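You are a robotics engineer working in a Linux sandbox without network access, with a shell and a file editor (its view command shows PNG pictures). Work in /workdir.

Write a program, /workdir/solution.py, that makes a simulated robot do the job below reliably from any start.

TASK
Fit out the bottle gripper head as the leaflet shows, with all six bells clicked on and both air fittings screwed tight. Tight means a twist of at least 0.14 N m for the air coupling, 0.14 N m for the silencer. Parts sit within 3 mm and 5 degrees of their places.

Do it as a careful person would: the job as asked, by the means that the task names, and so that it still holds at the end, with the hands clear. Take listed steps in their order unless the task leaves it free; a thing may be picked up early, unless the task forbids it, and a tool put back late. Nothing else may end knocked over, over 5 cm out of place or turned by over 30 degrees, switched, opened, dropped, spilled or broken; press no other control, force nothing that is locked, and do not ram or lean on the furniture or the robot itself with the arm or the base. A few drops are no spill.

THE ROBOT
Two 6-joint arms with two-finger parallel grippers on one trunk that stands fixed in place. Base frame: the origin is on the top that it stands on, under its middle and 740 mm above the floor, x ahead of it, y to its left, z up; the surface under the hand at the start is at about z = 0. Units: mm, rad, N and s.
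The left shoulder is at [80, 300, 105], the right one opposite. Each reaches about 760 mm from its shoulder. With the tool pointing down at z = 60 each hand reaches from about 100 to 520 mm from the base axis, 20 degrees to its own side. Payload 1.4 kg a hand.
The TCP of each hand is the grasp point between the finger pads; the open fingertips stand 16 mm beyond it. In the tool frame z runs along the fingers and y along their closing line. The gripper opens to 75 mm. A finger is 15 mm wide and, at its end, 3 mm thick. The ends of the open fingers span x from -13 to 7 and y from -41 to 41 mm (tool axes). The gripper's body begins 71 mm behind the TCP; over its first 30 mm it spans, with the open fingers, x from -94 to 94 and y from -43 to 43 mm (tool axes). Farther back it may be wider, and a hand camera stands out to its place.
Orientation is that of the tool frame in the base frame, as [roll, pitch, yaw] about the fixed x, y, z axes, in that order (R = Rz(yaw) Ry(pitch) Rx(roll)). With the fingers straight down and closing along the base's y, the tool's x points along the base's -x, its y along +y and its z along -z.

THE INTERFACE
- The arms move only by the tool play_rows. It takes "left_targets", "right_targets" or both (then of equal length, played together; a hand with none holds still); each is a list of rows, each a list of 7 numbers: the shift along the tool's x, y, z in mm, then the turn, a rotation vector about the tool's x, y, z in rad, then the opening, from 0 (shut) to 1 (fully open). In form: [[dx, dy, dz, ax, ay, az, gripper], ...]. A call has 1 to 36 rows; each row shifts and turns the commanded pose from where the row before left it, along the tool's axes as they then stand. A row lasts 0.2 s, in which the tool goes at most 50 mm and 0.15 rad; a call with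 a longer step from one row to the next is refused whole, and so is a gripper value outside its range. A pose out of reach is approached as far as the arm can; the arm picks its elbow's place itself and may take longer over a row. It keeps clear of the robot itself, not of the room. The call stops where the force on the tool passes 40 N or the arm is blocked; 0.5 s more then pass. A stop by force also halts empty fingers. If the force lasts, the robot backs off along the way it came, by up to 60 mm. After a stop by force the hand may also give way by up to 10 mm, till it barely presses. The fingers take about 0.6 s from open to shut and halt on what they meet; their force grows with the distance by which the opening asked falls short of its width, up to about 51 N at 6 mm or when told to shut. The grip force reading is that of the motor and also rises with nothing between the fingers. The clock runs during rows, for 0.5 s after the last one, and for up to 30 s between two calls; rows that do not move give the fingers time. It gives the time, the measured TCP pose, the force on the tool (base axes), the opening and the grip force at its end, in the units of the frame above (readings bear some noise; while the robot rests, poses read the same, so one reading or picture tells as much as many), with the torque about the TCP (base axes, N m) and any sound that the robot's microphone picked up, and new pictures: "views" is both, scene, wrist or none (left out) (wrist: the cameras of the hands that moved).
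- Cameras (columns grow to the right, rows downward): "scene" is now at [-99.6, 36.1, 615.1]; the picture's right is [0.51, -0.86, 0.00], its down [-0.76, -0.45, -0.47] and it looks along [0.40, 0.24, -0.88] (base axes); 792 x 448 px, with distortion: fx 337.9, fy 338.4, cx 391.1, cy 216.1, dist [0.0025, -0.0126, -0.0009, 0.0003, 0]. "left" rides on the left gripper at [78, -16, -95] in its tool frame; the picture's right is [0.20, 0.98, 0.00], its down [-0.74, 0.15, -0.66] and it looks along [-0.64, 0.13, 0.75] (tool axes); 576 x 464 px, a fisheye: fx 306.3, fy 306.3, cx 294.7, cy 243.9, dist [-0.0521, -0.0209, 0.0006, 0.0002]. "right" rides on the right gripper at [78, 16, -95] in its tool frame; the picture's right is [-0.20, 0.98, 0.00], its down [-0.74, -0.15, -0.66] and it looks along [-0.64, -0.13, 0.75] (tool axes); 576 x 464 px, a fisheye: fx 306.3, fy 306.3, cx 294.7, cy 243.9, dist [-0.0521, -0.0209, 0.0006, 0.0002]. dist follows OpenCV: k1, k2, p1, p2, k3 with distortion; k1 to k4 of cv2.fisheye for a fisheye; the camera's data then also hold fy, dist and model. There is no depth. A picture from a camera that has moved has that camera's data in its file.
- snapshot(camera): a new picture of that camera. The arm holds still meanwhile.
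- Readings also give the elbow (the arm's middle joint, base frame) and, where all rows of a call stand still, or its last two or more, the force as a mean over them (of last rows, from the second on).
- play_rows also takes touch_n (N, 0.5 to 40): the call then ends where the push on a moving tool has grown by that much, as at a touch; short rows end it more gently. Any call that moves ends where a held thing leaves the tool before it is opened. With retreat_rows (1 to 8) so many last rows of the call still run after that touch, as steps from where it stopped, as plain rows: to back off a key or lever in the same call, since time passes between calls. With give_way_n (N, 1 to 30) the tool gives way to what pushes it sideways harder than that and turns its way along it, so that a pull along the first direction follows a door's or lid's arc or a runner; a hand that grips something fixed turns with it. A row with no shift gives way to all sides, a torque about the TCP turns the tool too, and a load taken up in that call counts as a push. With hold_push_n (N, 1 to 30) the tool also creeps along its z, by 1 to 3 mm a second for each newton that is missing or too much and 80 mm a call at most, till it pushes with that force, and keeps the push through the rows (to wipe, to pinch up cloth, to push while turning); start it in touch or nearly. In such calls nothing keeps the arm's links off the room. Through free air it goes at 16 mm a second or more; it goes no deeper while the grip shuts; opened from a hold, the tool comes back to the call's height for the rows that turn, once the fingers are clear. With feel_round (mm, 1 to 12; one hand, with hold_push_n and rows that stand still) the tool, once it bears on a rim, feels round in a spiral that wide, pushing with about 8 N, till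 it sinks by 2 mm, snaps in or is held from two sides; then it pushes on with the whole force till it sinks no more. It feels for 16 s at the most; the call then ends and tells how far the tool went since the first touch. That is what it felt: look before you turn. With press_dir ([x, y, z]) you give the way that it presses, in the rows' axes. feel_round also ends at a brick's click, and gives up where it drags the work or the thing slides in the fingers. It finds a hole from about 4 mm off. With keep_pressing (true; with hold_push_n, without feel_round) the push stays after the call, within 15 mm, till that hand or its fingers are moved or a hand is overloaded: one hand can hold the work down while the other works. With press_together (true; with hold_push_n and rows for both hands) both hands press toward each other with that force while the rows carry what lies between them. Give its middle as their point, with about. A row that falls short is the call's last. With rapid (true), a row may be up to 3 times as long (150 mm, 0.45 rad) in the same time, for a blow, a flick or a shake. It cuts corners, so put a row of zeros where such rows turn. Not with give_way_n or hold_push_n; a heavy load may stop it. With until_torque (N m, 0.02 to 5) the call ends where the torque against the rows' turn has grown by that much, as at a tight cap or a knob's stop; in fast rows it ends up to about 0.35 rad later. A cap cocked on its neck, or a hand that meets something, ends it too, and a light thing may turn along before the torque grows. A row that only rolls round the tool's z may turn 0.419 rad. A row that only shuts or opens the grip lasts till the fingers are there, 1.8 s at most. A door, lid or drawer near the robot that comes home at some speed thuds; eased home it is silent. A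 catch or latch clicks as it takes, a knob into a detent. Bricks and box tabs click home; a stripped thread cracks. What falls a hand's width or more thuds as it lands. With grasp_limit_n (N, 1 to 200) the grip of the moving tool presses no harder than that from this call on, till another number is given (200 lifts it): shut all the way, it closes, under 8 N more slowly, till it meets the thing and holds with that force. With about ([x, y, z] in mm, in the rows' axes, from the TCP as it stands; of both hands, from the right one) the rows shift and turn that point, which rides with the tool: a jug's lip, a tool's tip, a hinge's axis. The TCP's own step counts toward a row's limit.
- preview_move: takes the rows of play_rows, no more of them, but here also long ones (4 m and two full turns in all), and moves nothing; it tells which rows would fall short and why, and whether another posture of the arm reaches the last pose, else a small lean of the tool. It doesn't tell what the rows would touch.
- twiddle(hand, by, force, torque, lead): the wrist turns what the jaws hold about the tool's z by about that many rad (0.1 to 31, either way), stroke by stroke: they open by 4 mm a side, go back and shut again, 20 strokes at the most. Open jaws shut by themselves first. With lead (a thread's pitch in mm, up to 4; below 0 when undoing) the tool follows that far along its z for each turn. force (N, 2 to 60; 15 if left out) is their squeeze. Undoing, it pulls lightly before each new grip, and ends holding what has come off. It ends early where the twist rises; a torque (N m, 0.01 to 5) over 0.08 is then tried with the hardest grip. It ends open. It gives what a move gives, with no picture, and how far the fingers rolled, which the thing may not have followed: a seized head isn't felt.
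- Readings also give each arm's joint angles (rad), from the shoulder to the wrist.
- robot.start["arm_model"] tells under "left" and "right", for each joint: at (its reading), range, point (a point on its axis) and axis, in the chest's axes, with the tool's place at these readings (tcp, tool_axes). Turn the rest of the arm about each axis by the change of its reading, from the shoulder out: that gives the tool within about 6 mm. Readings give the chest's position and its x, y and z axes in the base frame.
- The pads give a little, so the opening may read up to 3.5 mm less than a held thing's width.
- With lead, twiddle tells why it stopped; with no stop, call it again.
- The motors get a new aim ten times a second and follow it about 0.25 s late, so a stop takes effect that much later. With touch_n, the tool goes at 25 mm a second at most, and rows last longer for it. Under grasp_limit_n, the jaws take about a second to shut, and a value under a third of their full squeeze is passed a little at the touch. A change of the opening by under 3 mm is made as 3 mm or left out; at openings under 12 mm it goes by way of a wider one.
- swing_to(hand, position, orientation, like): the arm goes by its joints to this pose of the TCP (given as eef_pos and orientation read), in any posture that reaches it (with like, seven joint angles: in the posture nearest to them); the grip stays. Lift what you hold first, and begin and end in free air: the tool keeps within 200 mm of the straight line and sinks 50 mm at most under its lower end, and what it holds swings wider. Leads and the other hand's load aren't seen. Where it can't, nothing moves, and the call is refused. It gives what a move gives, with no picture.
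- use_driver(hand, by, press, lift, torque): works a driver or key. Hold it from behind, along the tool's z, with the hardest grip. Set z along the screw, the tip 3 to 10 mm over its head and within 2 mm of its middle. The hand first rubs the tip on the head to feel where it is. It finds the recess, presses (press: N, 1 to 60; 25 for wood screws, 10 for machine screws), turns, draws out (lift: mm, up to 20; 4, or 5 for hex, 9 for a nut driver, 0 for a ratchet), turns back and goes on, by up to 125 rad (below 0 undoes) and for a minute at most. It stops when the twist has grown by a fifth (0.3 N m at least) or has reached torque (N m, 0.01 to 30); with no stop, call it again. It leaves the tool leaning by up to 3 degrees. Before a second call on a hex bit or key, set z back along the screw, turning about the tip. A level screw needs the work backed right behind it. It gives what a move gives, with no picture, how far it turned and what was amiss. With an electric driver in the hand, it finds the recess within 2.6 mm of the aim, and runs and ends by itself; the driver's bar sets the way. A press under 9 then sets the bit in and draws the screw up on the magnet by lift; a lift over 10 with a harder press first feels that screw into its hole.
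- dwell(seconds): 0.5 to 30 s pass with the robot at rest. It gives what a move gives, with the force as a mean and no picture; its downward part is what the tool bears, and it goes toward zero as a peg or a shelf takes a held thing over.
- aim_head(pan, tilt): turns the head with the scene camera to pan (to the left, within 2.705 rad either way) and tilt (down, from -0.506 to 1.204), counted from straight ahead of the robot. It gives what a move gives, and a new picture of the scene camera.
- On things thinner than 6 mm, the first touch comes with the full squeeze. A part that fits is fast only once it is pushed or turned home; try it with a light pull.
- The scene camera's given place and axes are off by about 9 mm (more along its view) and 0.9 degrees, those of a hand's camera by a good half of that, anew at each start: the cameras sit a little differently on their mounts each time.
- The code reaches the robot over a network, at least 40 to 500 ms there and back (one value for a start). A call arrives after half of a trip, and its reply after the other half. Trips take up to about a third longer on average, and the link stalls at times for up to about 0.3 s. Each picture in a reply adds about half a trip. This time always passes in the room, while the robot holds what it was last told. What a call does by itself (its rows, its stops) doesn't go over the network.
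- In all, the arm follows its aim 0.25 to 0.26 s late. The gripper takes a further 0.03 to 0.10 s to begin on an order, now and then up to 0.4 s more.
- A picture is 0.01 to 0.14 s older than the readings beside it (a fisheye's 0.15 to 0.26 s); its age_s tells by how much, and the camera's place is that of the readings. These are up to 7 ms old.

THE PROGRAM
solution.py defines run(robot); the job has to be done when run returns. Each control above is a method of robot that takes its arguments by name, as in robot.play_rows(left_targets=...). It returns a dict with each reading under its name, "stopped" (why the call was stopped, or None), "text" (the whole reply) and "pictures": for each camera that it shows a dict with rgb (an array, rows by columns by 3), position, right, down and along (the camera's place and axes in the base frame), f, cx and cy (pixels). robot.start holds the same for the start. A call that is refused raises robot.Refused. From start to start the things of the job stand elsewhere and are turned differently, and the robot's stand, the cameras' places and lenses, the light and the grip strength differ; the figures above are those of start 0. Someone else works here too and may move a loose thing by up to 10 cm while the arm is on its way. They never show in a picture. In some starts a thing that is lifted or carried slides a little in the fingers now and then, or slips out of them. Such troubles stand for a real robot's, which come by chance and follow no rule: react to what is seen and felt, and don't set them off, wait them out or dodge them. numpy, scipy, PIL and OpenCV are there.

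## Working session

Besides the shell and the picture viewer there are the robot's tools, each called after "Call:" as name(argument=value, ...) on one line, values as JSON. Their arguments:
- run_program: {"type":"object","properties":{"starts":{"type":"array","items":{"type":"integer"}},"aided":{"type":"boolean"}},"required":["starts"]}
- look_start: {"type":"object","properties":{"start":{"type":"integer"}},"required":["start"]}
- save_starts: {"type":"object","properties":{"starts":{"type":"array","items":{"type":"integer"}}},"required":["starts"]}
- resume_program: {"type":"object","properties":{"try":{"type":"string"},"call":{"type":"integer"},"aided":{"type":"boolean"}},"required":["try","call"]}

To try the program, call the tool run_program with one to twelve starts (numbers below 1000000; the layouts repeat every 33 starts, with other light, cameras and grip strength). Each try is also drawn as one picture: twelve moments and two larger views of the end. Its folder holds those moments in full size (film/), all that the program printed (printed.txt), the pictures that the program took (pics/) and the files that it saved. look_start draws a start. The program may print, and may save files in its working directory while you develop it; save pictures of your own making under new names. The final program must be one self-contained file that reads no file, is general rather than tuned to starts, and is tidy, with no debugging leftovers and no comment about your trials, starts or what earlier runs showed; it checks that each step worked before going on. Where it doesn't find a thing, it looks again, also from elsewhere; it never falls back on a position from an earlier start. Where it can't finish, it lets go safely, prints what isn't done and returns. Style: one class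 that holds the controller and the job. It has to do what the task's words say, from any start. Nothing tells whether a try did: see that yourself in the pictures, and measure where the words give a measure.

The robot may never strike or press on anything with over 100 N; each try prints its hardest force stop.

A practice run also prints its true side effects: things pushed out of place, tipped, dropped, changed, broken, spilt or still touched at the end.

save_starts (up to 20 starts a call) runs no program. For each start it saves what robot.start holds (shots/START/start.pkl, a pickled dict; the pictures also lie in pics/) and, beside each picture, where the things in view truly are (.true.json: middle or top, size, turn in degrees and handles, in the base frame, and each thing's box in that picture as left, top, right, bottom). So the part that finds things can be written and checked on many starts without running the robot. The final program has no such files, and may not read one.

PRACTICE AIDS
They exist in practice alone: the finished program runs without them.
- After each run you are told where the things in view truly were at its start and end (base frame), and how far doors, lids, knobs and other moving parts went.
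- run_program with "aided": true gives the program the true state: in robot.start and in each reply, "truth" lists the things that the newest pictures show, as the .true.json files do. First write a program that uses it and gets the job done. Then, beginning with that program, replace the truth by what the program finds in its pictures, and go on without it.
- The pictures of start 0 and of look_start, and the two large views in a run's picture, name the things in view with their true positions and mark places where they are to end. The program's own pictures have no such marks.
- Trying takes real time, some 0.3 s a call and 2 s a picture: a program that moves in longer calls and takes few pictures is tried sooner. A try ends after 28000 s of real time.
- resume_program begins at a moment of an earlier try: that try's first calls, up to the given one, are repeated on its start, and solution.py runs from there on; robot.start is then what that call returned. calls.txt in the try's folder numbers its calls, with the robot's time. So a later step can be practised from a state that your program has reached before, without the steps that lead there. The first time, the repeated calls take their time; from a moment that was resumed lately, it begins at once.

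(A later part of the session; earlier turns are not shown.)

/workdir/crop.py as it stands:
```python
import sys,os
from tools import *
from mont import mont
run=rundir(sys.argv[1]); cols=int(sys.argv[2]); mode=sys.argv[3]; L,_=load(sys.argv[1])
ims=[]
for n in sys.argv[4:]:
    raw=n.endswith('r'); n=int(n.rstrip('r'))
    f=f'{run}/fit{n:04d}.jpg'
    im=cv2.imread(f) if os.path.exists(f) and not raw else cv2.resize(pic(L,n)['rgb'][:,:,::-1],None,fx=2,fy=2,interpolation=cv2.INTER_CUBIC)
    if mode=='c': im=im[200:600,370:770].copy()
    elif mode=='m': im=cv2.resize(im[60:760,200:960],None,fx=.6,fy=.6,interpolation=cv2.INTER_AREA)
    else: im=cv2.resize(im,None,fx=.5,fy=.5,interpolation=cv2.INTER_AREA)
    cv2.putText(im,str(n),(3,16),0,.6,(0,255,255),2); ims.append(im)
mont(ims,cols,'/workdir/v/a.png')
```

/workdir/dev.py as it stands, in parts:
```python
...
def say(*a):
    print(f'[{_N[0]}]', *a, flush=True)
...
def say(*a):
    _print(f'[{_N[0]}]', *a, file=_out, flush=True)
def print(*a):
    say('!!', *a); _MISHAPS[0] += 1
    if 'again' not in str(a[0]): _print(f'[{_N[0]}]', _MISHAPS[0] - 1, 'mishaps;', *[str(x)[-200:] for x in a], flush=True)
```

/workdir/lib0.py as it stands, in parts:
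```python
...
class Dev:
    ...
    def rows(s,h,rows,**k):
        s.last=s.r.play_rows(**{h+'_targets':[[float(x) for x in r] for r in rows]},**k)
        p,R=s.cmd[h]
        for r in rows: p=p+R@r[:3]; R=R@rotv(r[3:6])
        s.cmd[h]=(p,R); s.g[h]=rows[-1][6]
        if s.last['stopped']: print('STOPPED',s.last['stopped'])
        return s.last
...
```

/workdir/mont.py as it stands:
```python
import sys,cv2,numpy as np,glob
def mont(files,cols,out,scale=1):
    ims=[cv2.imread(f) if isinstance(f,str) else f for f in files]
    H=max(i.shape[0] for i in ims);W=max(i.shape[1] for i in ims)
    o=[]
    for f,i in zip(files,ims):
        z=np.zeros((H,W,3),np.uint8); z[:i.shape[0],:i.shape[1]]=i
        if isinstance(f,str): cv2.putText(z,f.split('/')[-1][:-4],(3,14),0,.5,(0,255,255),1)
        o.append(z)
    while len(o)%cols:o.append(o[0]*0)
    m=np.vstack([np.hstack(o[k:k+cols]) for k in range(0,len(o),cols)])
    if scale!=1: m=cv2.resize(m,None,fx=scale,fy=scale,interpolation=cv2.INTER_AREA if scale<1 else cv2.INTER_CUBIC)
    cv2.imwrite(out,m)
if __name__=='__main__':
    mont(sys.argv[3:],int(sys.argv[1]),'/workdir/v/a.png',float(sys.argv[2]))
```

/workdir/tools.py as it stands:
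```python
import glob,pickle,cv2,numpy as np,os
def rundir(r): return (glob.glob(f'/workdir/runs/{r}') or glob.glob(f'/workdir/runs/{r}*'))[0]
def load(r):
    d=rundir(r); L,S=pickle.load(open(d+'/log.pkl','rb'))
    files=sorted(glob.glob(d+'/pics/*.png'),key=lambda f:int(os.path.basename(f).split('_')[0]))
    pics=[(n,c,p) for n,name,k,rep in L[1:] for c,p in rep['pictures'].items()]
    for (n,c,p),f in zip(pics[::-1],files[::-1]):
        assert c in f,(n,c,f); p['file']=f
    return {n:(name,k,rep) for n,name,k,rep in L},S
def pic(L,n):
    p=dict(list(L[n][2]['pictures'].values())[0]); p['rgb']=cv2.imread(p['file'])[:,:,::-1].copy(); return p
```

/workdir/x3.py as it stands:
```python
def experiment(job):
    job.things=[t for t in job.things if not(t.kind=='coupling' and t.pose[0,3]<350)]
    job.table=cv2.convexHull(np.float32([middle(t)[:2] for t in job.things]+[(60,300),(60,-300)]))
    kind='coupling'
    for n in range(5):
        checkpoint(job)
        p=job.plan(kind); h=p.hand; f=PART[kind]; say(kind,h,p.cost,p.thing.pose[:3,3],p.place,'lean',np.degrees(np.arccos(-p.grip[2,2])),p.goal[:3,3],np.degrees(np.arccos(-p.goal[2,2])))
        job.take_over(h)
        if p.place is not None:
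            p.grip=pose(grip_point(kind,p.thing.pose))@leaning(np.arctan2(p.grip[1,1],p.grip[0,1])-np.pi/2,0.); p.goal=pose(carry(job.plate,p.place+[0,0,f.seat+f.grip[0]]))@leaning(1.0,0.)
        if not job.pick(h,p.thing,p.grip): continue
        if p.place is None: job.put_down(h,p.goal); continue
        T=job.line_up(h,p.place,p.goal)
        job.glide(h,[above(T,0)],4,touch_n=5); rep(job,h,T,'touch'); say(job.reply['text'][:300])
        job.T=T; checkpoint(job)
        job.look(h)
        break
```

View /workdir/runs/016_start3/film.png

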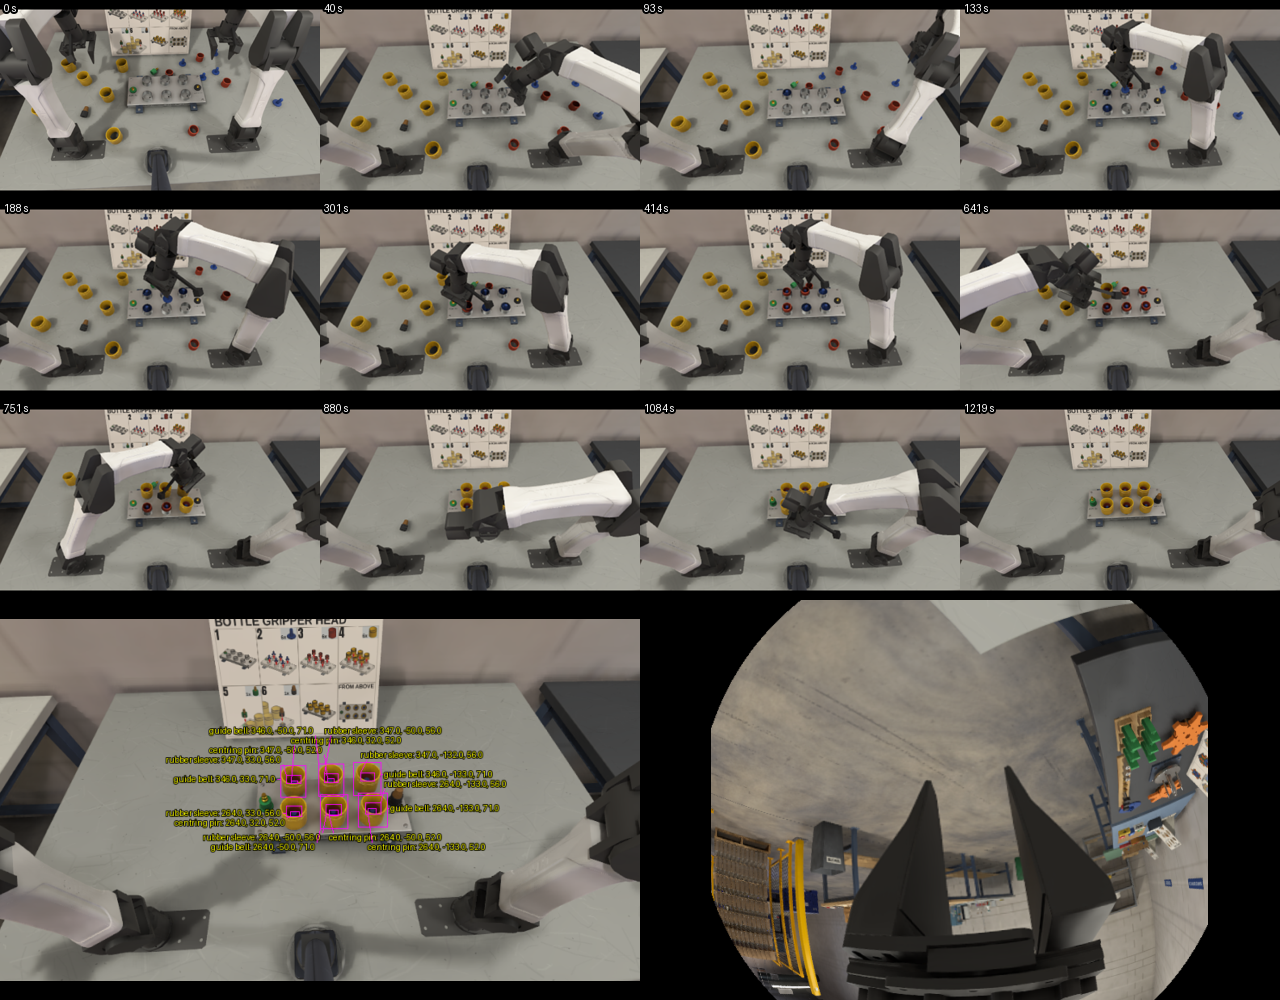

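```bash
cd /workdir && grep -l sleeve x*.py; grep -n -i -B1 -A14 "sleeve" x2.py x3.py | cut -c1-170 | head -70; for r in runs/00[5-9]* runs/01[0-2]*; do echo $r $(grep -c . $r/printed.txt); done; rm v/a.png; python3 crop.py 016_start0 4 c 198r 207r 253r 261r 263r 285r 301r 338r
```

```text
runs/005_start5 0
runs/006_start5 26
runs/007_start5
runs/008_start5 16
runs/009_start5 163
runs/010_start5 35
runs/011_start5 64
runs/012_start5 119grep: runs/007_start5/printed.txt: No such file or directory
```

View /workdir/v/a.png

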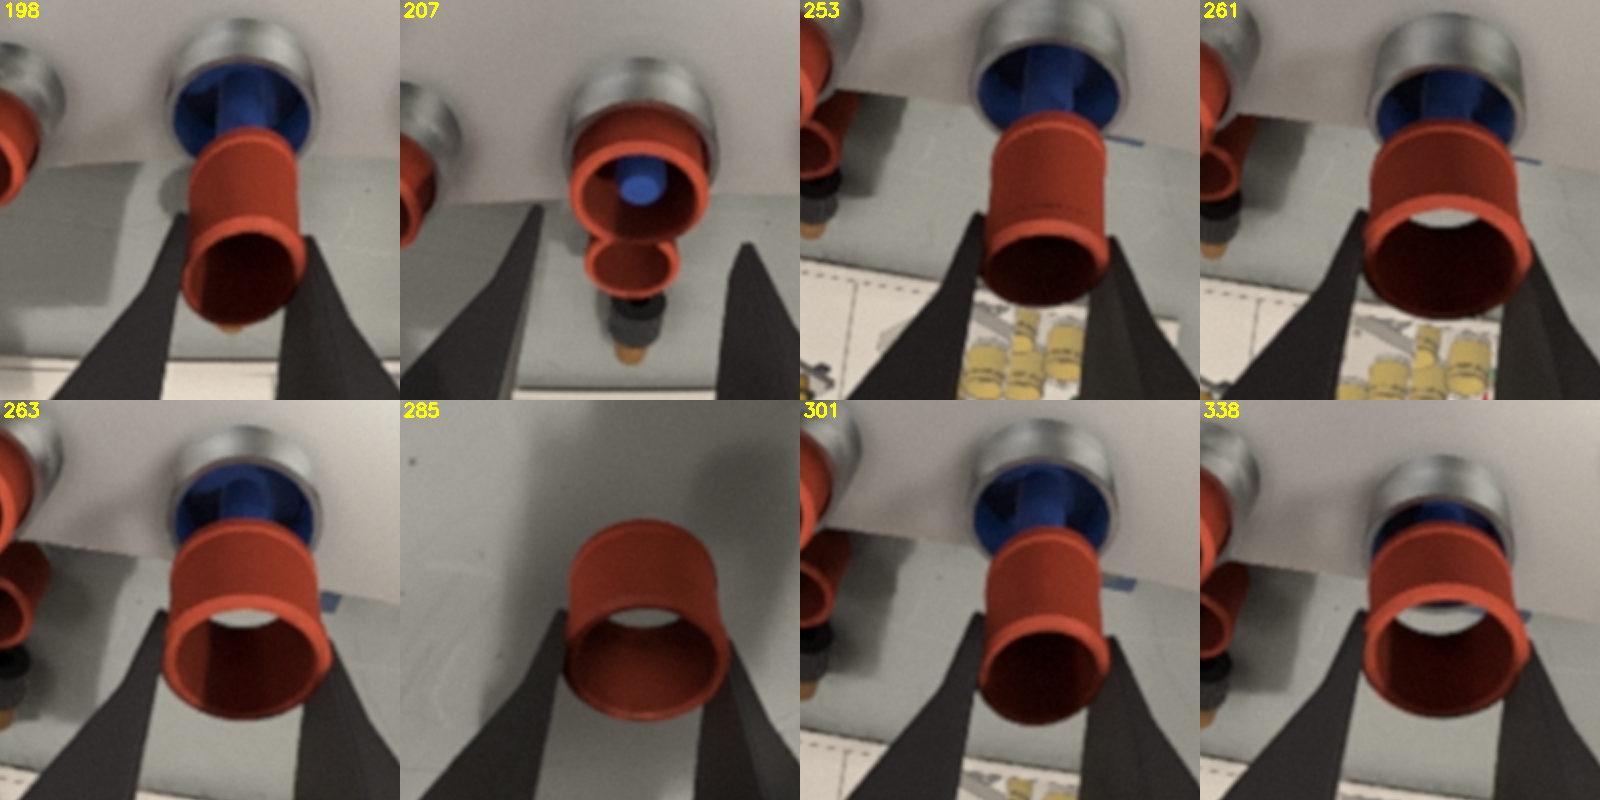

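```bash
cd /workdir && grep -n -i "sleeve" runs/00[689]*/printed.txt runs/01[0-2]*/printed.txt | cut -c1-200 | head; cat x2.py | head -50; sed -n 1,60p runs/009_start5/printed.txt | cut -c1-160 | grep -i "grip\|width\| w " | head -20
```

```text
runs/008_start5/printed.txt:3:[7] sleeve [(646, -255, 0, 0, 979), (472, -166, 0, 0, 838), (461, -391, 0, 0, 896), (323, -442, 0, 0, 842), (243, -252, 0, 0, 726), (168, 89, 0, 0, 668)]
runs/008_start5/printed.txt:12:[32] sleeve [(646, -255, 0, 0, 979), (461, -391, 0, 0, 896), (323, -442, 0, 0, 842), (242, -251, 1, 0, 367), (168, 90, 0, 0, 331), (472, -167, 0, 0, 348)]
runs/009_start5/printed.txt:37:[81] sleeve right -10.934528124706375 [ 322.89 -441.93   -0.29] [-41.26  82.52   0.  ] lean 20.053522829578817
runs/009_start5/printed.txt:38:[85]   pick sleeve (np.float64(0.89), array([ 323.18, -443.24,    1.14]), array([ 0.29, -1.32,  1.42]))
runs/009_start5/printed.txt:53:[103] sleeve right -10.138373933002727 [ 461.37 -392.45    1.36] [41.26 82.52  0.  ] lean 29.79380534680281
runs/009_start5/printed.txt:54:[107]   pick sleeve (np.float64(0.91), array([ 461.67, -394.66,    1.65]), array([ 0.3 , -2.2 ,  0.29]))
def experiment(job):
    for kind in LAYERS:
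      for n in range(2):
        checkpoint(job)
        p=job.plan(kind); h=p.hand; f=PART[kind]; say(kind,h,p.cost,p.thing.pose[:3,3],p.place,'lean',np.degrees(np.arccos(-p.grip[2,2])))
        job.take_over(h)
        if not job.pick(h,p.thing,p.grip): continue
        T=job.line_up(h,p.place,p.goal); rep(job,h,T,'over')
        for z in (f.depth-4,f.depth-12,8,3,0):
            job.glide(h,[above(T,z)],8); rep(job,h,T,z)
        if kind=='bell':
            for i in range(4):
                job.play(h,[above(job.reading(h),-2.5)]); rep(job,h,T,'push')
            say(job.reply['text'])
            job.play(h,[above(job.reading(h),6)]); rep(job,h,T,'back')
        job.grip(h,f.width+10); job.held=None; rep(job,h,T,'open')
        job.stages[[s is p.place for s in SOCKETS].index(True)]+=1
        job.move(h,[above(T,f.depth+8)])
        v=job.look(h); plate=job.see_plate(v); S=plate@pose(p.place+[0,0,f.seat])
        room=job.room(h,socket=p.place); 
        if kind!='bell': room.posts=np.vstack([room.posts])
        fit=fit_part(v,kind,S,spread(1.5,2))
        say('seated',fit and (fit.score,twist(inverse(S)@fit.pose)*[1,1,1,57,57,57]))
        say([(t['name'] if 'name' in t else t) for t in []])
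[38]   grip 12.9 27.0 [ 0.65 -0.4   2.6  -0.   -0.   -0.  ]
[48]    over off [ 0.1   1.17 29.66] [ 0.35 -0.12  0.  ] F [-0.4, -1.3, -0.9] M [0.01, 0.0, -0.04] w 12.7 27.1 {}
[49]    21 off [-0.67 -0.84 20.94] [-0.23 -0.06  0.03] F [1.5, 3.0, -0.5] M [0.01, 0.01, 0.0] w 12.7 27.6 {}
[50]    13 off [-0.86 -0.21 13.23] [-0.38  0.04  0.14] F [0.9, 0.8, 0.9] M [-0.03, 0.0, 0.0] w 12.7 26.6 {}
[51]    8 off [ 0.6  -0.89  6.72] [-0.27  0.1  -0.06] F [0.5, 2.9, 0.4] M [0.02, 0.0, 0.02] w 12.7 26.6 {}
[52]    3 off [ 0.05 -0.63  2.75] [0.14 0.09 0.01] F [1.9, 2.5, -0.1] M [-0.01, -0.06, -0.02] w 12.7 27.0 {}
[53]    0 off [-0.43 -0.03  2.57] [ 0.11 -0.16  0.18] F [0.1, -1.6, -1.4] M [-0.02, 0.02, -0.01] w 12.7 27.4 {}
[54]    open off [-0.04  1.48  2.59] [ 0.5  -0.09  0.15] F [-0.6, 0.3, -0.2] M [-0.02, 0.02, -0.02] w 22.8 0.1 {}
[65]   grip 12.7 27.3 [ 0.05 -0.48 -0.32  0.   -0.   -0.  ]
[73]    over off [ 0.87  1.77 30.6 ] [ 0.72 -0.59  0.07] F [-2.9, -3.2, -1.9] M [0.02, -0.01, -0.01] w 12.7 27.2 {}
[74]    21 off [-0.09 -0.23 19.07] [-0.4   0.41  0.02] F [2.4, 3.5, 0.2] M [0.01, -0.01, 0.0] w 12.7 27.3 {}
[75]    13 off [-0.31 -0.37 13.56] [-0.17  0.13 -0.02] F [2.0, 3.5, 0.2] M [-0.03, 0.0, 0.01] w 12.7 27.8 {}
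[76]    8 off [-0.74 -0.4   8.23] [-0.04  0.04  0.1 ] F [2.3, 3.6, 0.3] M [0.0, 0.01, 0.01] w 12.7 27.4 {}
[77]    3 off [-0.2   0.37  4.82] [0.01 0.01 0.1 ] F [0.6, -0.2, 0.6] M [-0.01, 0.02, 0.0] w 12.7 27.0 {}
[78]    0 off [-0.25 -0.36  0.52] [ 0.06 -0.03 -0.01] F [1.6, 2.2, 4.4] M [-0.1, 0.02, 0.0] w 12.7 27.1 {}
[79]    open off [-0.7  -0.99 -2.68] [ 0.06 -0.03 -0.01] F [1.9, 2.4, 1.0] M [-0.04, -0.01, 0.02] w 22.8 0.1 {}
[87]   grip 23.1 7.0 [ 0.21 -0.64  1.13  0.   -0.    0.01]
[95]    over off [-0.37  0.87 34.69] [0.04 0.16 0.19] F [-1.1, -0.1, -0.1] M [0.01, 0.0, 0.01] w 23.1 7.5 {}
[96]    28 off [-1.43 -2.69 25.19] [-0.61  0.41  0.01] F [1.7, 2.3, 0.6] M [-0.01, 0.0, 0.0] w 23.1 7.1 {}
[97]    20 off [ 0.99  0.39 21.82] [ 0.08  0.   -0.07] F [1.3, 2.5, 0.4] M [-0.05, -0.02, -0.02] w 23.1 7.7 {}
```

```bash
cd /workdir && cat > s6.py <<'E'
from tools import *
for run,a,b in (('016_start6',262,272),('016_start8',243,249),('016_start8',300,306),('016_start3',268,275)):
    L,S=load(run); print(run)
    for n in range(a,b+1):
        name,k,r=L[n]; h='left' if 'left_targets' in k else 'right'; rows=k.get(h+'_targets',[])
        print(n,name,len(rows),rows and round(rows[-1][6]*75,1),r[h+'_eef_pos'],r[h+'_width'],r[h+'_finger_force'],(r['stopped'] or '')[:60])
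E
python3 s6.py
```

```text
016_start6
262 play_rows 13 28.0 [261.9, 59.0, 160.9] 28.1 2.6 
263 play_rows 3 28.0 [263.8, 55.4, 125.6] 28.1 2.8 
264 play_rows 1 28.0 [263.7, 55.5, 125.7] 28.1 2.7 
265 play_rows 1 28.0 [266.0, 60.2, 127.5] 28.1 2.3 
266 play_rows 1 28.0 [267.4, 59.2, 121.8] 28.1 2.3 stopped in row 1 (right hand): the held thing left the tool;
267 play_rows 2 28.0 [267.4, 59.2, 121.8] 28.1 2.7 stopped in row 2 (right hand): the held thing left the tool;
268 play_rows 1 28.0 [267.2, 60.3, 146.5] 28.1 2.7 stopped in row 1 (right hand): the held thing left the tool;
269 play_rows 3 28.0 [267.3, 60.2, 163.9] 28.1 2.3 
270 play_rows 9 28.0 [302.0, 33.4, 160.8] 28.1 2.7 stopped in row 2 (right hand): the held thing left the tool;
271 play_rows 2 28.0 [302.0, 33.4, 160.8] 28.1 2.5 
272 play_rows 8 28.0 [335.5, 3.9, 160.4] 28.1 2.1 stopped in row 2 (right hand): the held thing left the tool;
016_start8
243 play_rows 4 55.5 [249.2, 614.1, 46.9] 55.8 0.0 
244 play_rows 1 55.5 [248.2, 612.3, 38.6] 55.8 0.0 
245 play_rows 1 28.0 [248.3, 612.3, 38.2] 28.6 4.4 
246 play_rows 1 28.0 [248.6, 613.6, 50.2] 28.6 4.9 
247 play_rows 5 28.0 [248.5, 610.8, 164.4] 28.2 4.1 
248 play_rows 10 28.0 [306.6, 545.7, 164.4] 28.2 1.9 stopped in row 3 (left hand): the held thing left the tool; 
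249 play_rows 2 28.0 [306.8, 545.6, 164.2] 28.2 2.9 
016_start8
300 play_rows 4 55.5 [274.5, 31.5, 44.7] 55.8 0.1 
301 play_rows 1 55.5 [274.4, 31.6, 37.7] 55.8 0.0 
302 play_rows 1 28.0 [274.1, 31.7, 37.6] 28.2 2.6 
303 play_rows 1 28.0 [275.2, 31.3, 49.2] 28.2 2.2 
304 play_rows 5 28.0 [275.1, 32.0, 96.2] 28.2 2.5 stopped in row 2 (left hand): the held thing left the tool; 
305 play_rows 2 28.0 [275.1, 32.0, 96.0] 28.2 2.6 stopped in row 2 (left hand): the held thing left the tool; 
306 play_rows 2 28.0 [275.0, 31.7, 119.0] 28.2 2.4 
016_start3
268 play_rows 5 55.5 [148.1, -370.2, 81.8] 55.0 0.1 
269 play_rows 1 55.5 [147.7, -369.8, 81.4] 55.0 0.1 
270 play_rows 3 55.5 [149.5, -373.6, 42.8] 55.0 0.1 
271 play_rows 1 55.5 [147.9, -374.3, 38.5] 55.0 0.1 
272 play_rows 1 28.0 [148.3, -374.1, 38.3] 28.1 3.0 
273 play_rows 1 28.0 [149.4, -374.5, 51.7] 28.1 2.7 stopped in row 1 (right hand): the held thing left the tool;
274 play_rows 2 28.0 [149.5, -374.6, 51.6] 28.1 2.6 
275 play_rows 2 28.0 [150.4, -373.8, 76.6] 28.1 2.9 
```

```bash
cd /workdir && cat > sh.sh <<'E'
#!/bin/bash
awk -F'[][]' -v a=$2 -v b=$3 '$2>=a && $2<=b' runs/$1/say.txt | cut -c1-${4:-160}
E
chmod +x sh.sh; cat > calls.py <<'E'
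import sys
from tools import *
np.set_printoptions(precision=2,suppress=True,linewidth=200)
L,S=load(sys.argv[1])
for n in range(int(sys.argv[2]),int(sys.argv[3])+1):
    name,k,r=L[n]; h='left' if 'left_targets' in k else 'right'; rows=k.get(h+'_targets',[])
    print(n,h[0] if rows else name,len(rows),rows and round(rows[-1][6]*75),r[h+'_eef_pos'],np.delete(r[h+'_joint angles'],2).round(2),'w',r[h+'_width'],r[h+'_finger_force'],'F',r[h+'_wrist_force'],(r['stopped'] or '')[17:70],r.get('heard') or '')
E
./sh.sh 016_start5 150 180; python3 calls.py 016_start5 156 170; ./sh.sh 016_start6 155 170;  python3 calls.py 016_start6 160 168
```

```text
[153]   pick None
[155] pin right cost 39.0 [ 358. -131.    1.] 0 -> [ 414. -289.   36.] lean 3 t 370.6
[158]   pick (0.96, array([ 0.44, -0.11,  0.27]))
[161]   grip 12.6 54.3 [-0.    0.22  0.21]
[163] stopped: stopped in row 2 (right hand): the force on the tool passed its limit at 58 N (the readings are from after the stop); the commanded pose is now t
[163] !! Trying again: a move was stopped: stopped in row 2 (right hand): the force on the tool passed its limit at 58 N (the readings are from after the stop);
[165] stopped: stopped in row 2 (right hand): the force on the tool passed its limit at 49 N (the readings are from after the stop); the commanded pose is now t
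[166] stopped: stopped in row 3 (right hand): the force on the tool passed its limit at 55 N (the readings are from after the stop); the commanded pose is now t
[166] !! Trying again: a move was stopped: stopped in row 3 (right hand): the force on the tool passed its limit at 55 N (the readings are from after the stop);
[168] stopped: stopped in row 2 (right hand): the force on the tool passed its limit at 53 N (the readings are from after the stop); the commanded pose is now t
[172]   held [0.56, 1.0] [ 2.34 -0.72  7.5   0.74 -6.91  0.05]
[174]    down off [-0.4  0.1  4.6] [0.1 0.2 0.3] F [-1.5, 1.2, -0.6] Mz 0.0 w 12.6 54.5  T
[178] !! Not done: pin, sleeve, bell, coupling, silencer
[178] cpu 92 wall 641 sim 413
156 r 19 24 [326.7, -154.1, 159.9] [ 0.3  -0.03  1.75  1.34  1.45  1.93] w 22.6 0.0 F [0.8, 1.0, 1.5]  
157 r 4 24 [310.1, -159.4, 85.0] [ 0.3  -0.03  2.04  1.11  1.45  1.94] w 22.6 0.0 F [1.3, -0.3, 1.0]  
158 r 1 24 [310.0, -159.5, 84.9] [ 0.3  -0.03  2.04  1.11  1.45  1.94] w 22.6 0.0 F [-0.3, -0.5, 1.2]  
159 r 6 24 [368.1, -128.4, 50.7] [0.34 0.24 1.88 0.99 1.45 1.96] w 22.6 0.0 F [0.1, -0.3, 0.7]  
160 r 1 24 [365.3, -128.1, 44.0] [0.35 0.24 1.91 0.96 1.46 1.98] w 22.6 0.1 F [-0.4, -0.6, 0.1]  
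161 r 1 0 [365.9, -128.2, 43.7] [0.34 0.24 1.9  0.97 1.46 1.98] w 12.6 54.3 F [0.1, -0.5, -0.1]  
162 r 1 0 [365.7, -128.6, 51.8] [0.35 0.24 1.87 1.01 1.47 1.98] w 12.6 53.3 F [-1.6, 1.4, -10.2]  
163 r 5 0 [366.2, -129.4, 58.3] [0.36 0.23 1.85 1.04 1.5  1.98] w 12.6 53.8 F [-0.8, 0.4, -0.4] (right hand): the force on the tool passed its limit  
164 r 2 0 [367.8, -129.8, 54.7] [0.35 0.23 1.86 1.02 1.49 1.99] w 12.6 53.8 F [0.8, 0.7, 0.4]  
165 r 2 0 [368.7, -129.7, 57.0] [0.36 0.25 1.83 1.05 1.51 1.99] w 12.6 54.0 F [2.4, 1.4, -3.0] (right hand): the force on the tool passed its limit  
166 r 6 0 [369.6, -131.2, 57.5] [0.36 0.21 1.88 1.   1.51 1.99] w 12.6 53.7 F [1.2, 1.4, -6.6] (right hand): the force on the tool passed its limit  
167 r 2 0 [369.4, -131.4, 57.2] [0.36 0.21 1.88 1.   1.51 1.99] w 12.6 54.2 F [1.0, 0.7, -4.2]  
168 r 2 0 [371.9, -130.5, 59.3] [0.36 0.22 1.85 1.02 1.53 2.  ] w 12.6 54.0 F [2.9, 1.5, 0.1] (right hand): the force on the tool passed its limit  
169 r 6 0 [336.2, -153.2, 163.0] [0.34 0.04 1.64 1.41 1.53 1.98] w 12.6 53.9 F [-1.5, 0.0, -1.8]  
170 r 11 0 [372.2, -508.1, 161.1] [-0.6   0.43  1.14  1.39  1.54 -0.01] w 12.6 54.1 F [-3.0, 1.7, -1.8]  
[156]   pick None
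[156] pin right cost 43.7 [ 355. -126.   -0.] 0 -> [ 420. -283.   33.] lean 7 t 342.7
[160]   pick (0.95, array([ 0.23, -1.33,  1.16]))
[163]   grip 12.6 52.0 [0.37 0.3  0.19]
[165] stopped: stopped in row 2 (right hand): the force on the tool passed its limit at 51 N (the readings are from after the stop); the commanded pose is now t
[165] !! Trying again: a move was stopped: stopped in row 2 (right hand): the force on the tool passed its limit at 51 N (the readings are from after the stop);
160 r 1 24 [238.6, -186.2, 83.9] [ 0.45 -0.27  2.21  1.23  1.67  1.94] w 23.5 0.1 F [-0.6, 0.0, 0.6]  
161 r 10 24 [347.5, -119.5, 47.2] [0.49 0.26 1.83 1.09 1.66 1.96] w 23.5 0.0 F [-0.7, -1.0, 1.5]  
162 r 1 24 [349.7, -119.4, 39.5] [0.48 0.27 1.84 1.06 1.66 1.96] w 23.5 0.0 F [-0.6, -0.2, 1.2]  
163 r 1 0 [349.4, -119.5, 39.3] [0.48 0.27 1.84 1.06 1.66 1.97] w 12.6 52.0 F [1.4, 0.6, 3.2]  
164 r 1 0 [349.1, -120.0, 48.0] [0.48 0.27 1.81 1.1  1.66 1.97] w 12.6 52.1 F [-1.6, 0.9, -14.2]  
165 r 5 0 [351.8, -119.0, 52.5] [0.49 0.28 1.78 1.12 1.67 1.97] w 0.0 35.5 F [0.0, -0.5, -0.5] (right hand): the force on the tool passed its limit  
166 r 2 0 [351.3, -119.2, 52.2] [0.49 0.28 1.79 1.13 1.67 1.97] w 0.0 35.9 F [0.1, 0.0, -0.2]  
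167 r 1 12 [349.6, -119.3, 51.0] [0.49 0.27 1.79 1.12 1.67 1.97] w 12.1 0.0 F [1.7, 1.1, 0.5]  
168 r 2 12 [350.3, -119.5, 75.3] [0.49 0.26 1.72 1.22 1.67 1.97] w 12.1 0.1 F [0.2, 0.1, -1.1]  
```

```bash
cd /workdir && ./sh.sh 016_start0 570 606; python3 calls.py 016_start0 594 604; ./sh.sh 016_start4 535 612;  python3 calls.py 016_start4 545 549; python3 calls.py 016_start4 583 590
```

```text
[573]   pick (0.91, array([-3.14, -1.88,  1.13]))
[576]   grip 52.2 50.8 [-0.14 -0.63  0.62]
[581]   plate [0.03 0.2  0.01]
[581]   held [0.81, 0.8] [-1.64  0.02 -2.36  0.13 -0.05 -0.07]
[583]    over off [ 0.9 -0.   1.7] [-0.1 -0.1  0. ] F [0.6, -0.6, 0.0] Mz -0.04 w 52.2 51.6  
[584]    lower off [ 0.2 -1.1 11.3] [-0.3  0.3  0.2] F [-0.5, 0.3, -1.1] Mz 0.01 w 52.2 50.2  T
[585]    lower off [-0.7  0.1  1.3] [ 0.1 -0.1  0.5] F [-1.0, 0.4, 4.1] Mz 0.03 w 52.2 51.1  
[586]    press off [-0.6 -0.7 -4.1] [ 0.  -0.2 -0.2] F [-7.4, 2.9, 21.2] Mz -0.3 w 52.2 51.4 snap 
[587]    eased off [-0.5 -0.2 -3.6] [ 0.  -0.2 -0.1] F [-6.7, 0.4, 9.4] Mz -0.07 w 52.2 50.8  
[590]   sits (0.81, array([-0.48, -0.04,  0.37,  0.03,  0.01, -0.  ]))
[590] coupling left cost 12.6 [415. 623.  11.] 89 -> [ 24. 641.  22.] lean 38 t 1061.5
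[594]   pick (0.92, array([-0.55, -3.36,  1.52]))
[597]   grip 26.1 51.0 [0.83 0.05 0.26]
[600] stopped: stopped in row 16 (left hand): the held thing left the tool; the commanded pose is now the measured one
[600] heard: thud
[600] !! Trying again: a swing was stopped: stopped in row 16 (left hand): the held thing left the tool; the commanded pose is now the measured one
[603] heard: thud
[605] search [178. 576.  20.] 2.0 {'coupling': 1}
[606] search [213. 611.  20.] 2.0 {'coupling': 1}
594 l 1 44 [393.5, 613.4, 79.6] [-0.8   0.34  1.68  0.51  1.35 -0.38] w 44.2 0.0 F [0.4, 0.6, 1.0]  
595 l 5 44 [393.1, 607.6, 21.0] [-0.79  0.4   1.85  0.29  1.36 -0.36] w 44.2 0.1 F [-0.5, 0.3, 0.9]  
596 l 1 44 [391.6, 608.3, 14.5] [-0.79  0.4   1.88  0.25  1.37 -0.36] w 44.2 0.0 F [-0.1, -1.0, 2.0]  
597 l 1 0 [391.5, 608.8, 14.2] [-0.79  0.4   1.88  0.25  1.37 -0.35] w 26.1 51.0 F [-2.0, -0.7, 0.1]  
598 l 1 0 [391.0, 608.0, 26.5] [-0.79  0.38  1.85  0.3   1.37 -0.35] w 26.1 51.5 F [-0.4, 1.0, -1.1]  
599 l 6 0 [391.1, 605.9, 157.4] [-0.78  0.29  1.45  0.79  1.38 -0.35] w 26.1 50.7 F [-0.1, 0.4, -0.5]  
600 l 21 0 [107.3, 646.9, 147.7] [-1.72  0.3   1.5   1.23  1.09  0.61] w 0.0 39.3 F [-0.2, -0.7, 0.4]  (left hand): the held thing left the tool; the comma thud
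601 l 2 0 [107.0, 646.9, 147.8] [-1.72  0.3   1.5   1.23  1.09  0.61] w 0.0 39.5 F [0.4, -0.2, -0.2]  
602 l 1 12 [106.8, 646.9, 147.8] [-1.72  0.3   1.5   1.23  1.09  0.61] w 12.0 0.1 F [-0.5, -0.7, -0.2]  
603 l 3 12 [107.3, 647.1, 159.9] [-1.72  0.3   1.46  1.28  1.09  0.61] w 12.0 0.1 F [1.2, -0.7, -1.0]  thud
604 l 5 12 [61.5, 599.9, 159.6] [-1.7  -0.18  1.9   0.95  1.44  0.42] w 12.0 0.1 F [-0.8, 1.4, 1.6]  
[537]   pick (0.95, array([-1.43,  1.27, -0.43]))
[540]   grip 26.1 50.2 [1.17 1.56 1.22]
[545]   held [0.68, 0.64] [-1.08  0.2  -0.89 -0.02  0.17 -0.03]
[547] stopped: stopped in row 4 (left hand): the arm was blocked (forearm on something outside); the commanded pose is now the measured one
[547]    down off [ 3.9 -3.3 13.7] [-1.3 -1.2  0.2] F [-1.3, 1.6, 3.2] Mz -0.02 w 26.1 50.2  T
[551] coupling right cost -6.4 [75. 83.  0.] 0 -> [  0. 146.   0.] lean 20 t 1051.6
[554]   pick (0.13, array([11.83,  4.08,  0.14]))
[554] coupling right cost 0.1 [75. 83.  0.] 0 -> [  0. 146.   0.] lean 9 t 1061.5
[558]   pick (0.26, array([16.04, -5.8 , -0.79]))
[558] coupling right cost 5.0 [75. 83.  0.] 0 -> [  0. 146.   0.] lean 9 t 1069.4
[562]   pick (0.24, array([17.84, -6.05, -0.69]))
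[562] coupling right cost 8.5 [75. 83.  0.] 0 -> [  0. 146.   0.] lean 9 t 1075.5
[566]   pick (0.23, array([17.81, -6.22, -0.78]))
[566] coupling right cost 12.5 [75. 83.  0.] 0 -> [  0. 146.   0.] lean 9 t 1083.5
[570]   pick (0.23, array([17.7 , -6.06, -0.85]))
[570] coupling right cost 16.3 [75. 83.  0.] 0 -> [  0. 146.   0.] lean 9 t 1091.3
[574]   pick (0.24, array([18.05, -6.16, -0.75]))
[574] coupling right cost 20.5 [75. 83.  0.] 0 -> [  0. 146.   0.] lean 9 t 1098.9
[578]   pick (0.21, array([16.22, -5.75, -0.78]))
[578] coupling right cost 20.9 [83. 84. 12.] 90 -> [ 369. -409.   22.] lean 38 t 1106.6
[582]   pick (0.87, array([ 0.57, -0.67,  1.19]))
[585]   grip 25.8 49.5 [ 0.48 -0.3   1.05]
[588] stopped: stopped in row 15 (right hand): the held thing left the tool; the commanded pose is now the measured one
[588] heard: thud
[588] !! Trying again: a swing was stopped: stopped in row 15 (right hand): the held thing left the tool; the commanded pose is now the measured one
[592] coupling right cost -6.5 [ 448. -261.   -0.] 0 -> [  0. 146.   0.] lean 20 t 1133.1
[595]   pick (0.93, array([ 0.79,  0.2 , -1.94]))
[598]   grip 25.2 50.3 [-1.27  0.63  0.22]
[603]   plate [-0.4   0.27  0.79]
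[603]   held [0.44, 0.49, 0.12, 0.28, 0.2, 0.41, 0.47, 0.36, 0.31, 0.28, 0.12] [-0.64 -0.15 -0.69 -0.04  0.05  0.01]
[605]    over off [-0.3 -0.4 -0.3] [ 0.1 -0.   0. ] F [0.7, 0.8, 0.3] Mz 0.0 w 25.2 50.3  
[606]    lower off [-0.4  1.2  3.5] [ 0.3 -0.1  0.1] F [-1.5, -1.4, -0.9] Mz 0.0 w 25.2 49.8  
[606]   stroke -0.132 -2.112
[609]    stroke 0.0 off [0.2 0.4 2.6] [ 0.2 -0.2  0.6] F [-1.3, -3.2, -0.2] Mz 0.06 w 25.5 21.8  
545 l 1 0 [76.5, 95.5, 85.2] [0.95 0.15 2.09 1.33 1.09 0.8 ] w 26.1 49.5 F [0.4, 1.2, 0.2]  
546 l 5 0 [79.4, 94.9, 36.5] [0.96 0.25 2.18 1.13 1.11 0.82] w 26.1 49.8 F [-2.0, 3.7, 8.4]  
547 l 4 0 [82.2, 91.6, 37.2] [0.96 0.24 2.17 1.12 1.11 0.82] w 26.1 50.2 F [-1.3, 1.6, 3.2] (left hand): the arm was blocked (forearm on somethin 
548 l 1 38 [82.3, 91.2, 37.3] [0.96 0.23 2.17 1.12 1.11 0.82] w 37.1 0.1 F [-0.4, 1.6, 2.4]  
549 l 1 38 [81.2, 93.5, 47.3] [0.96 0.22 2.15 1.17 1.11 0.82] w 37.1 0.1 F [0.8, -0.5, -1.2]  
583 r 5 44 [94.6, 83.1, 41.1] [ 1.31  0.18  2.06  0.41  0.98 -0.86] w 44.9 0.1 F [-0.3, -0.8, 0.6]  
584 r 1 44 [94.3, 83.1, 33.2] [ 1.31  0.2   2.08  0.38  0.98 -0.86] w 44.9 0.1 F [-0.2, 0.4, 1.0]  
585 r 1 0 [93.5, 83.0, 32.3] [ 1.31  0.2   2.08  0.38  0.97 -0.86] w 25.8 49.5 F [0.9, 0.3, 2.3]  
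586 r 1 0 [94.0, 81.9, 45.1] [ 1.31  0.18  2.06  0.43  0.97 -0.86] w 25.8 50.3 F [0.2, 0.2, -1.0]  
587 r 6 0 [97.4, 79.4, 175.9] [ 1.3   0.09  1.62  0.95  0.97 -0.87] w 25.8 49.8 F [0.2, 0.6, -0.3]  
588 r 16 0 [376.7, -365.8, 161.9] [ 0.14  0.26  1.54  1.38  2.08 -0.88] w 0.0 36.5 F [-2.2, -1.2, -0.4]  (right hand): the held thing left the tool; the comm thud
589 r 2 0 [376.8, -366.0, 161.5] [ 0.14  0.26  1.54  1.38  2.08 -0.88] w 0.0 36.2 F [1.1, -0.2, -1.0]  
590 r 1 12 [376.8, -366.2, 161.4] [ 0.14  0.26  1.54  1.38  2.08 -0.88] w 11.9 0.1 F [0.6, -0.2, -1.1]  
```

```bash
cd /workdir && cat > st.py <<'E'
import sys,re,glob,numpy as np
for f in sorted(glob.glob(f'runs/{sys.argv[1]}*/say.txt')):
    kind='';out=[]
    for l in open(f):
        m=re.match(r'\[(\d+)\] (\w+) (left|right) cost',l)
        if m: kind=m[2]
        m=re.match(r'\[(\d+)\]   held \[(.*?)\] \[(.*)\]',l)
        if m:
            x=np.array(m[3].split(),float)
            if kind not in sys.argv[2:] and (np.linalg.norm(x[:3])>2.5 or abs(x[3:]).max()>4.5): out.append(f'{m[1]}{kind[:2]}{x[[0,2,4]].round(1).tolist()}')
    print(f[5:-8],*out)
E
python3 st.py 016 sleeve; ./sh.sh 016_start5 125 156 120; rm v/a.png; python3 - <<'E'
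import cv2
from mont import mont
ims=[cv2.resize(cv2.imread(f'runs/{r}/fit{n:04d}.jpg'),None,fx=.42,fy=.42,interpolation=cv2.INTER_AREA) for r,n in (('016_start5',153),('016_start5',158),('016_start6',156),('016_start4',545),('016_start4',554),('016_start4',558))]
mont(ims,3,'v/a.png')
E
```

```text
016_start0 84pi[1.3, 0.2, -5.0] 143pi[3.4, -2.2, -6.9] 581be[-1.6, -2.4, -0.0]
016_start3
016_start4 138pi[1.3, 0.0, -4.9]
016_start5 66pi[1.7, 0.1, -4.9] 172pi[2.3, 7.5, -6.9]
016_start6 66pi[2.3, 0.2, -4.5]
016_start8 102pi[2.4, -1.7, -4.3] 143pi[2.9, -3.1, -6.3]
[126] pin left cost 47.6 [ 358. -131.    1.] 0 -> [269. 585.  35.] lean 22 t 240.5
[129]   pick None
[132] pin left cost 44.6 [ 358. -131.    1.] 0 -> [270. 585.  35.] lean 21 t 273.8
[135]   pick None
[138] pin left cost 34.5 [ 358. -131.    1.] 0 -> [270. 585.  35.] lean 17 t 308.4
[141]   pick None
[141] pin left cost 52.9 [ 358. -131.    1.] 0 -> [270. 585.  35.] lean 18 t 323.2
[145]   pick None
[145] pin left cost 55.1 [ 358. -131.    1.] 0 -> [270. 585.  35.] lean 19 t 334.1
[149]   pick None
[149] pin left cost 41.0 [ 358. -131.    1.] 0 -> [270. 585.  36.] lean 21 t 344.7
[153]   pick None
[155] pin right cost 39.0 [ 358. -131.    1.] 0 -> [ 414. -289.   36.] lean 3 t 370.6
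```

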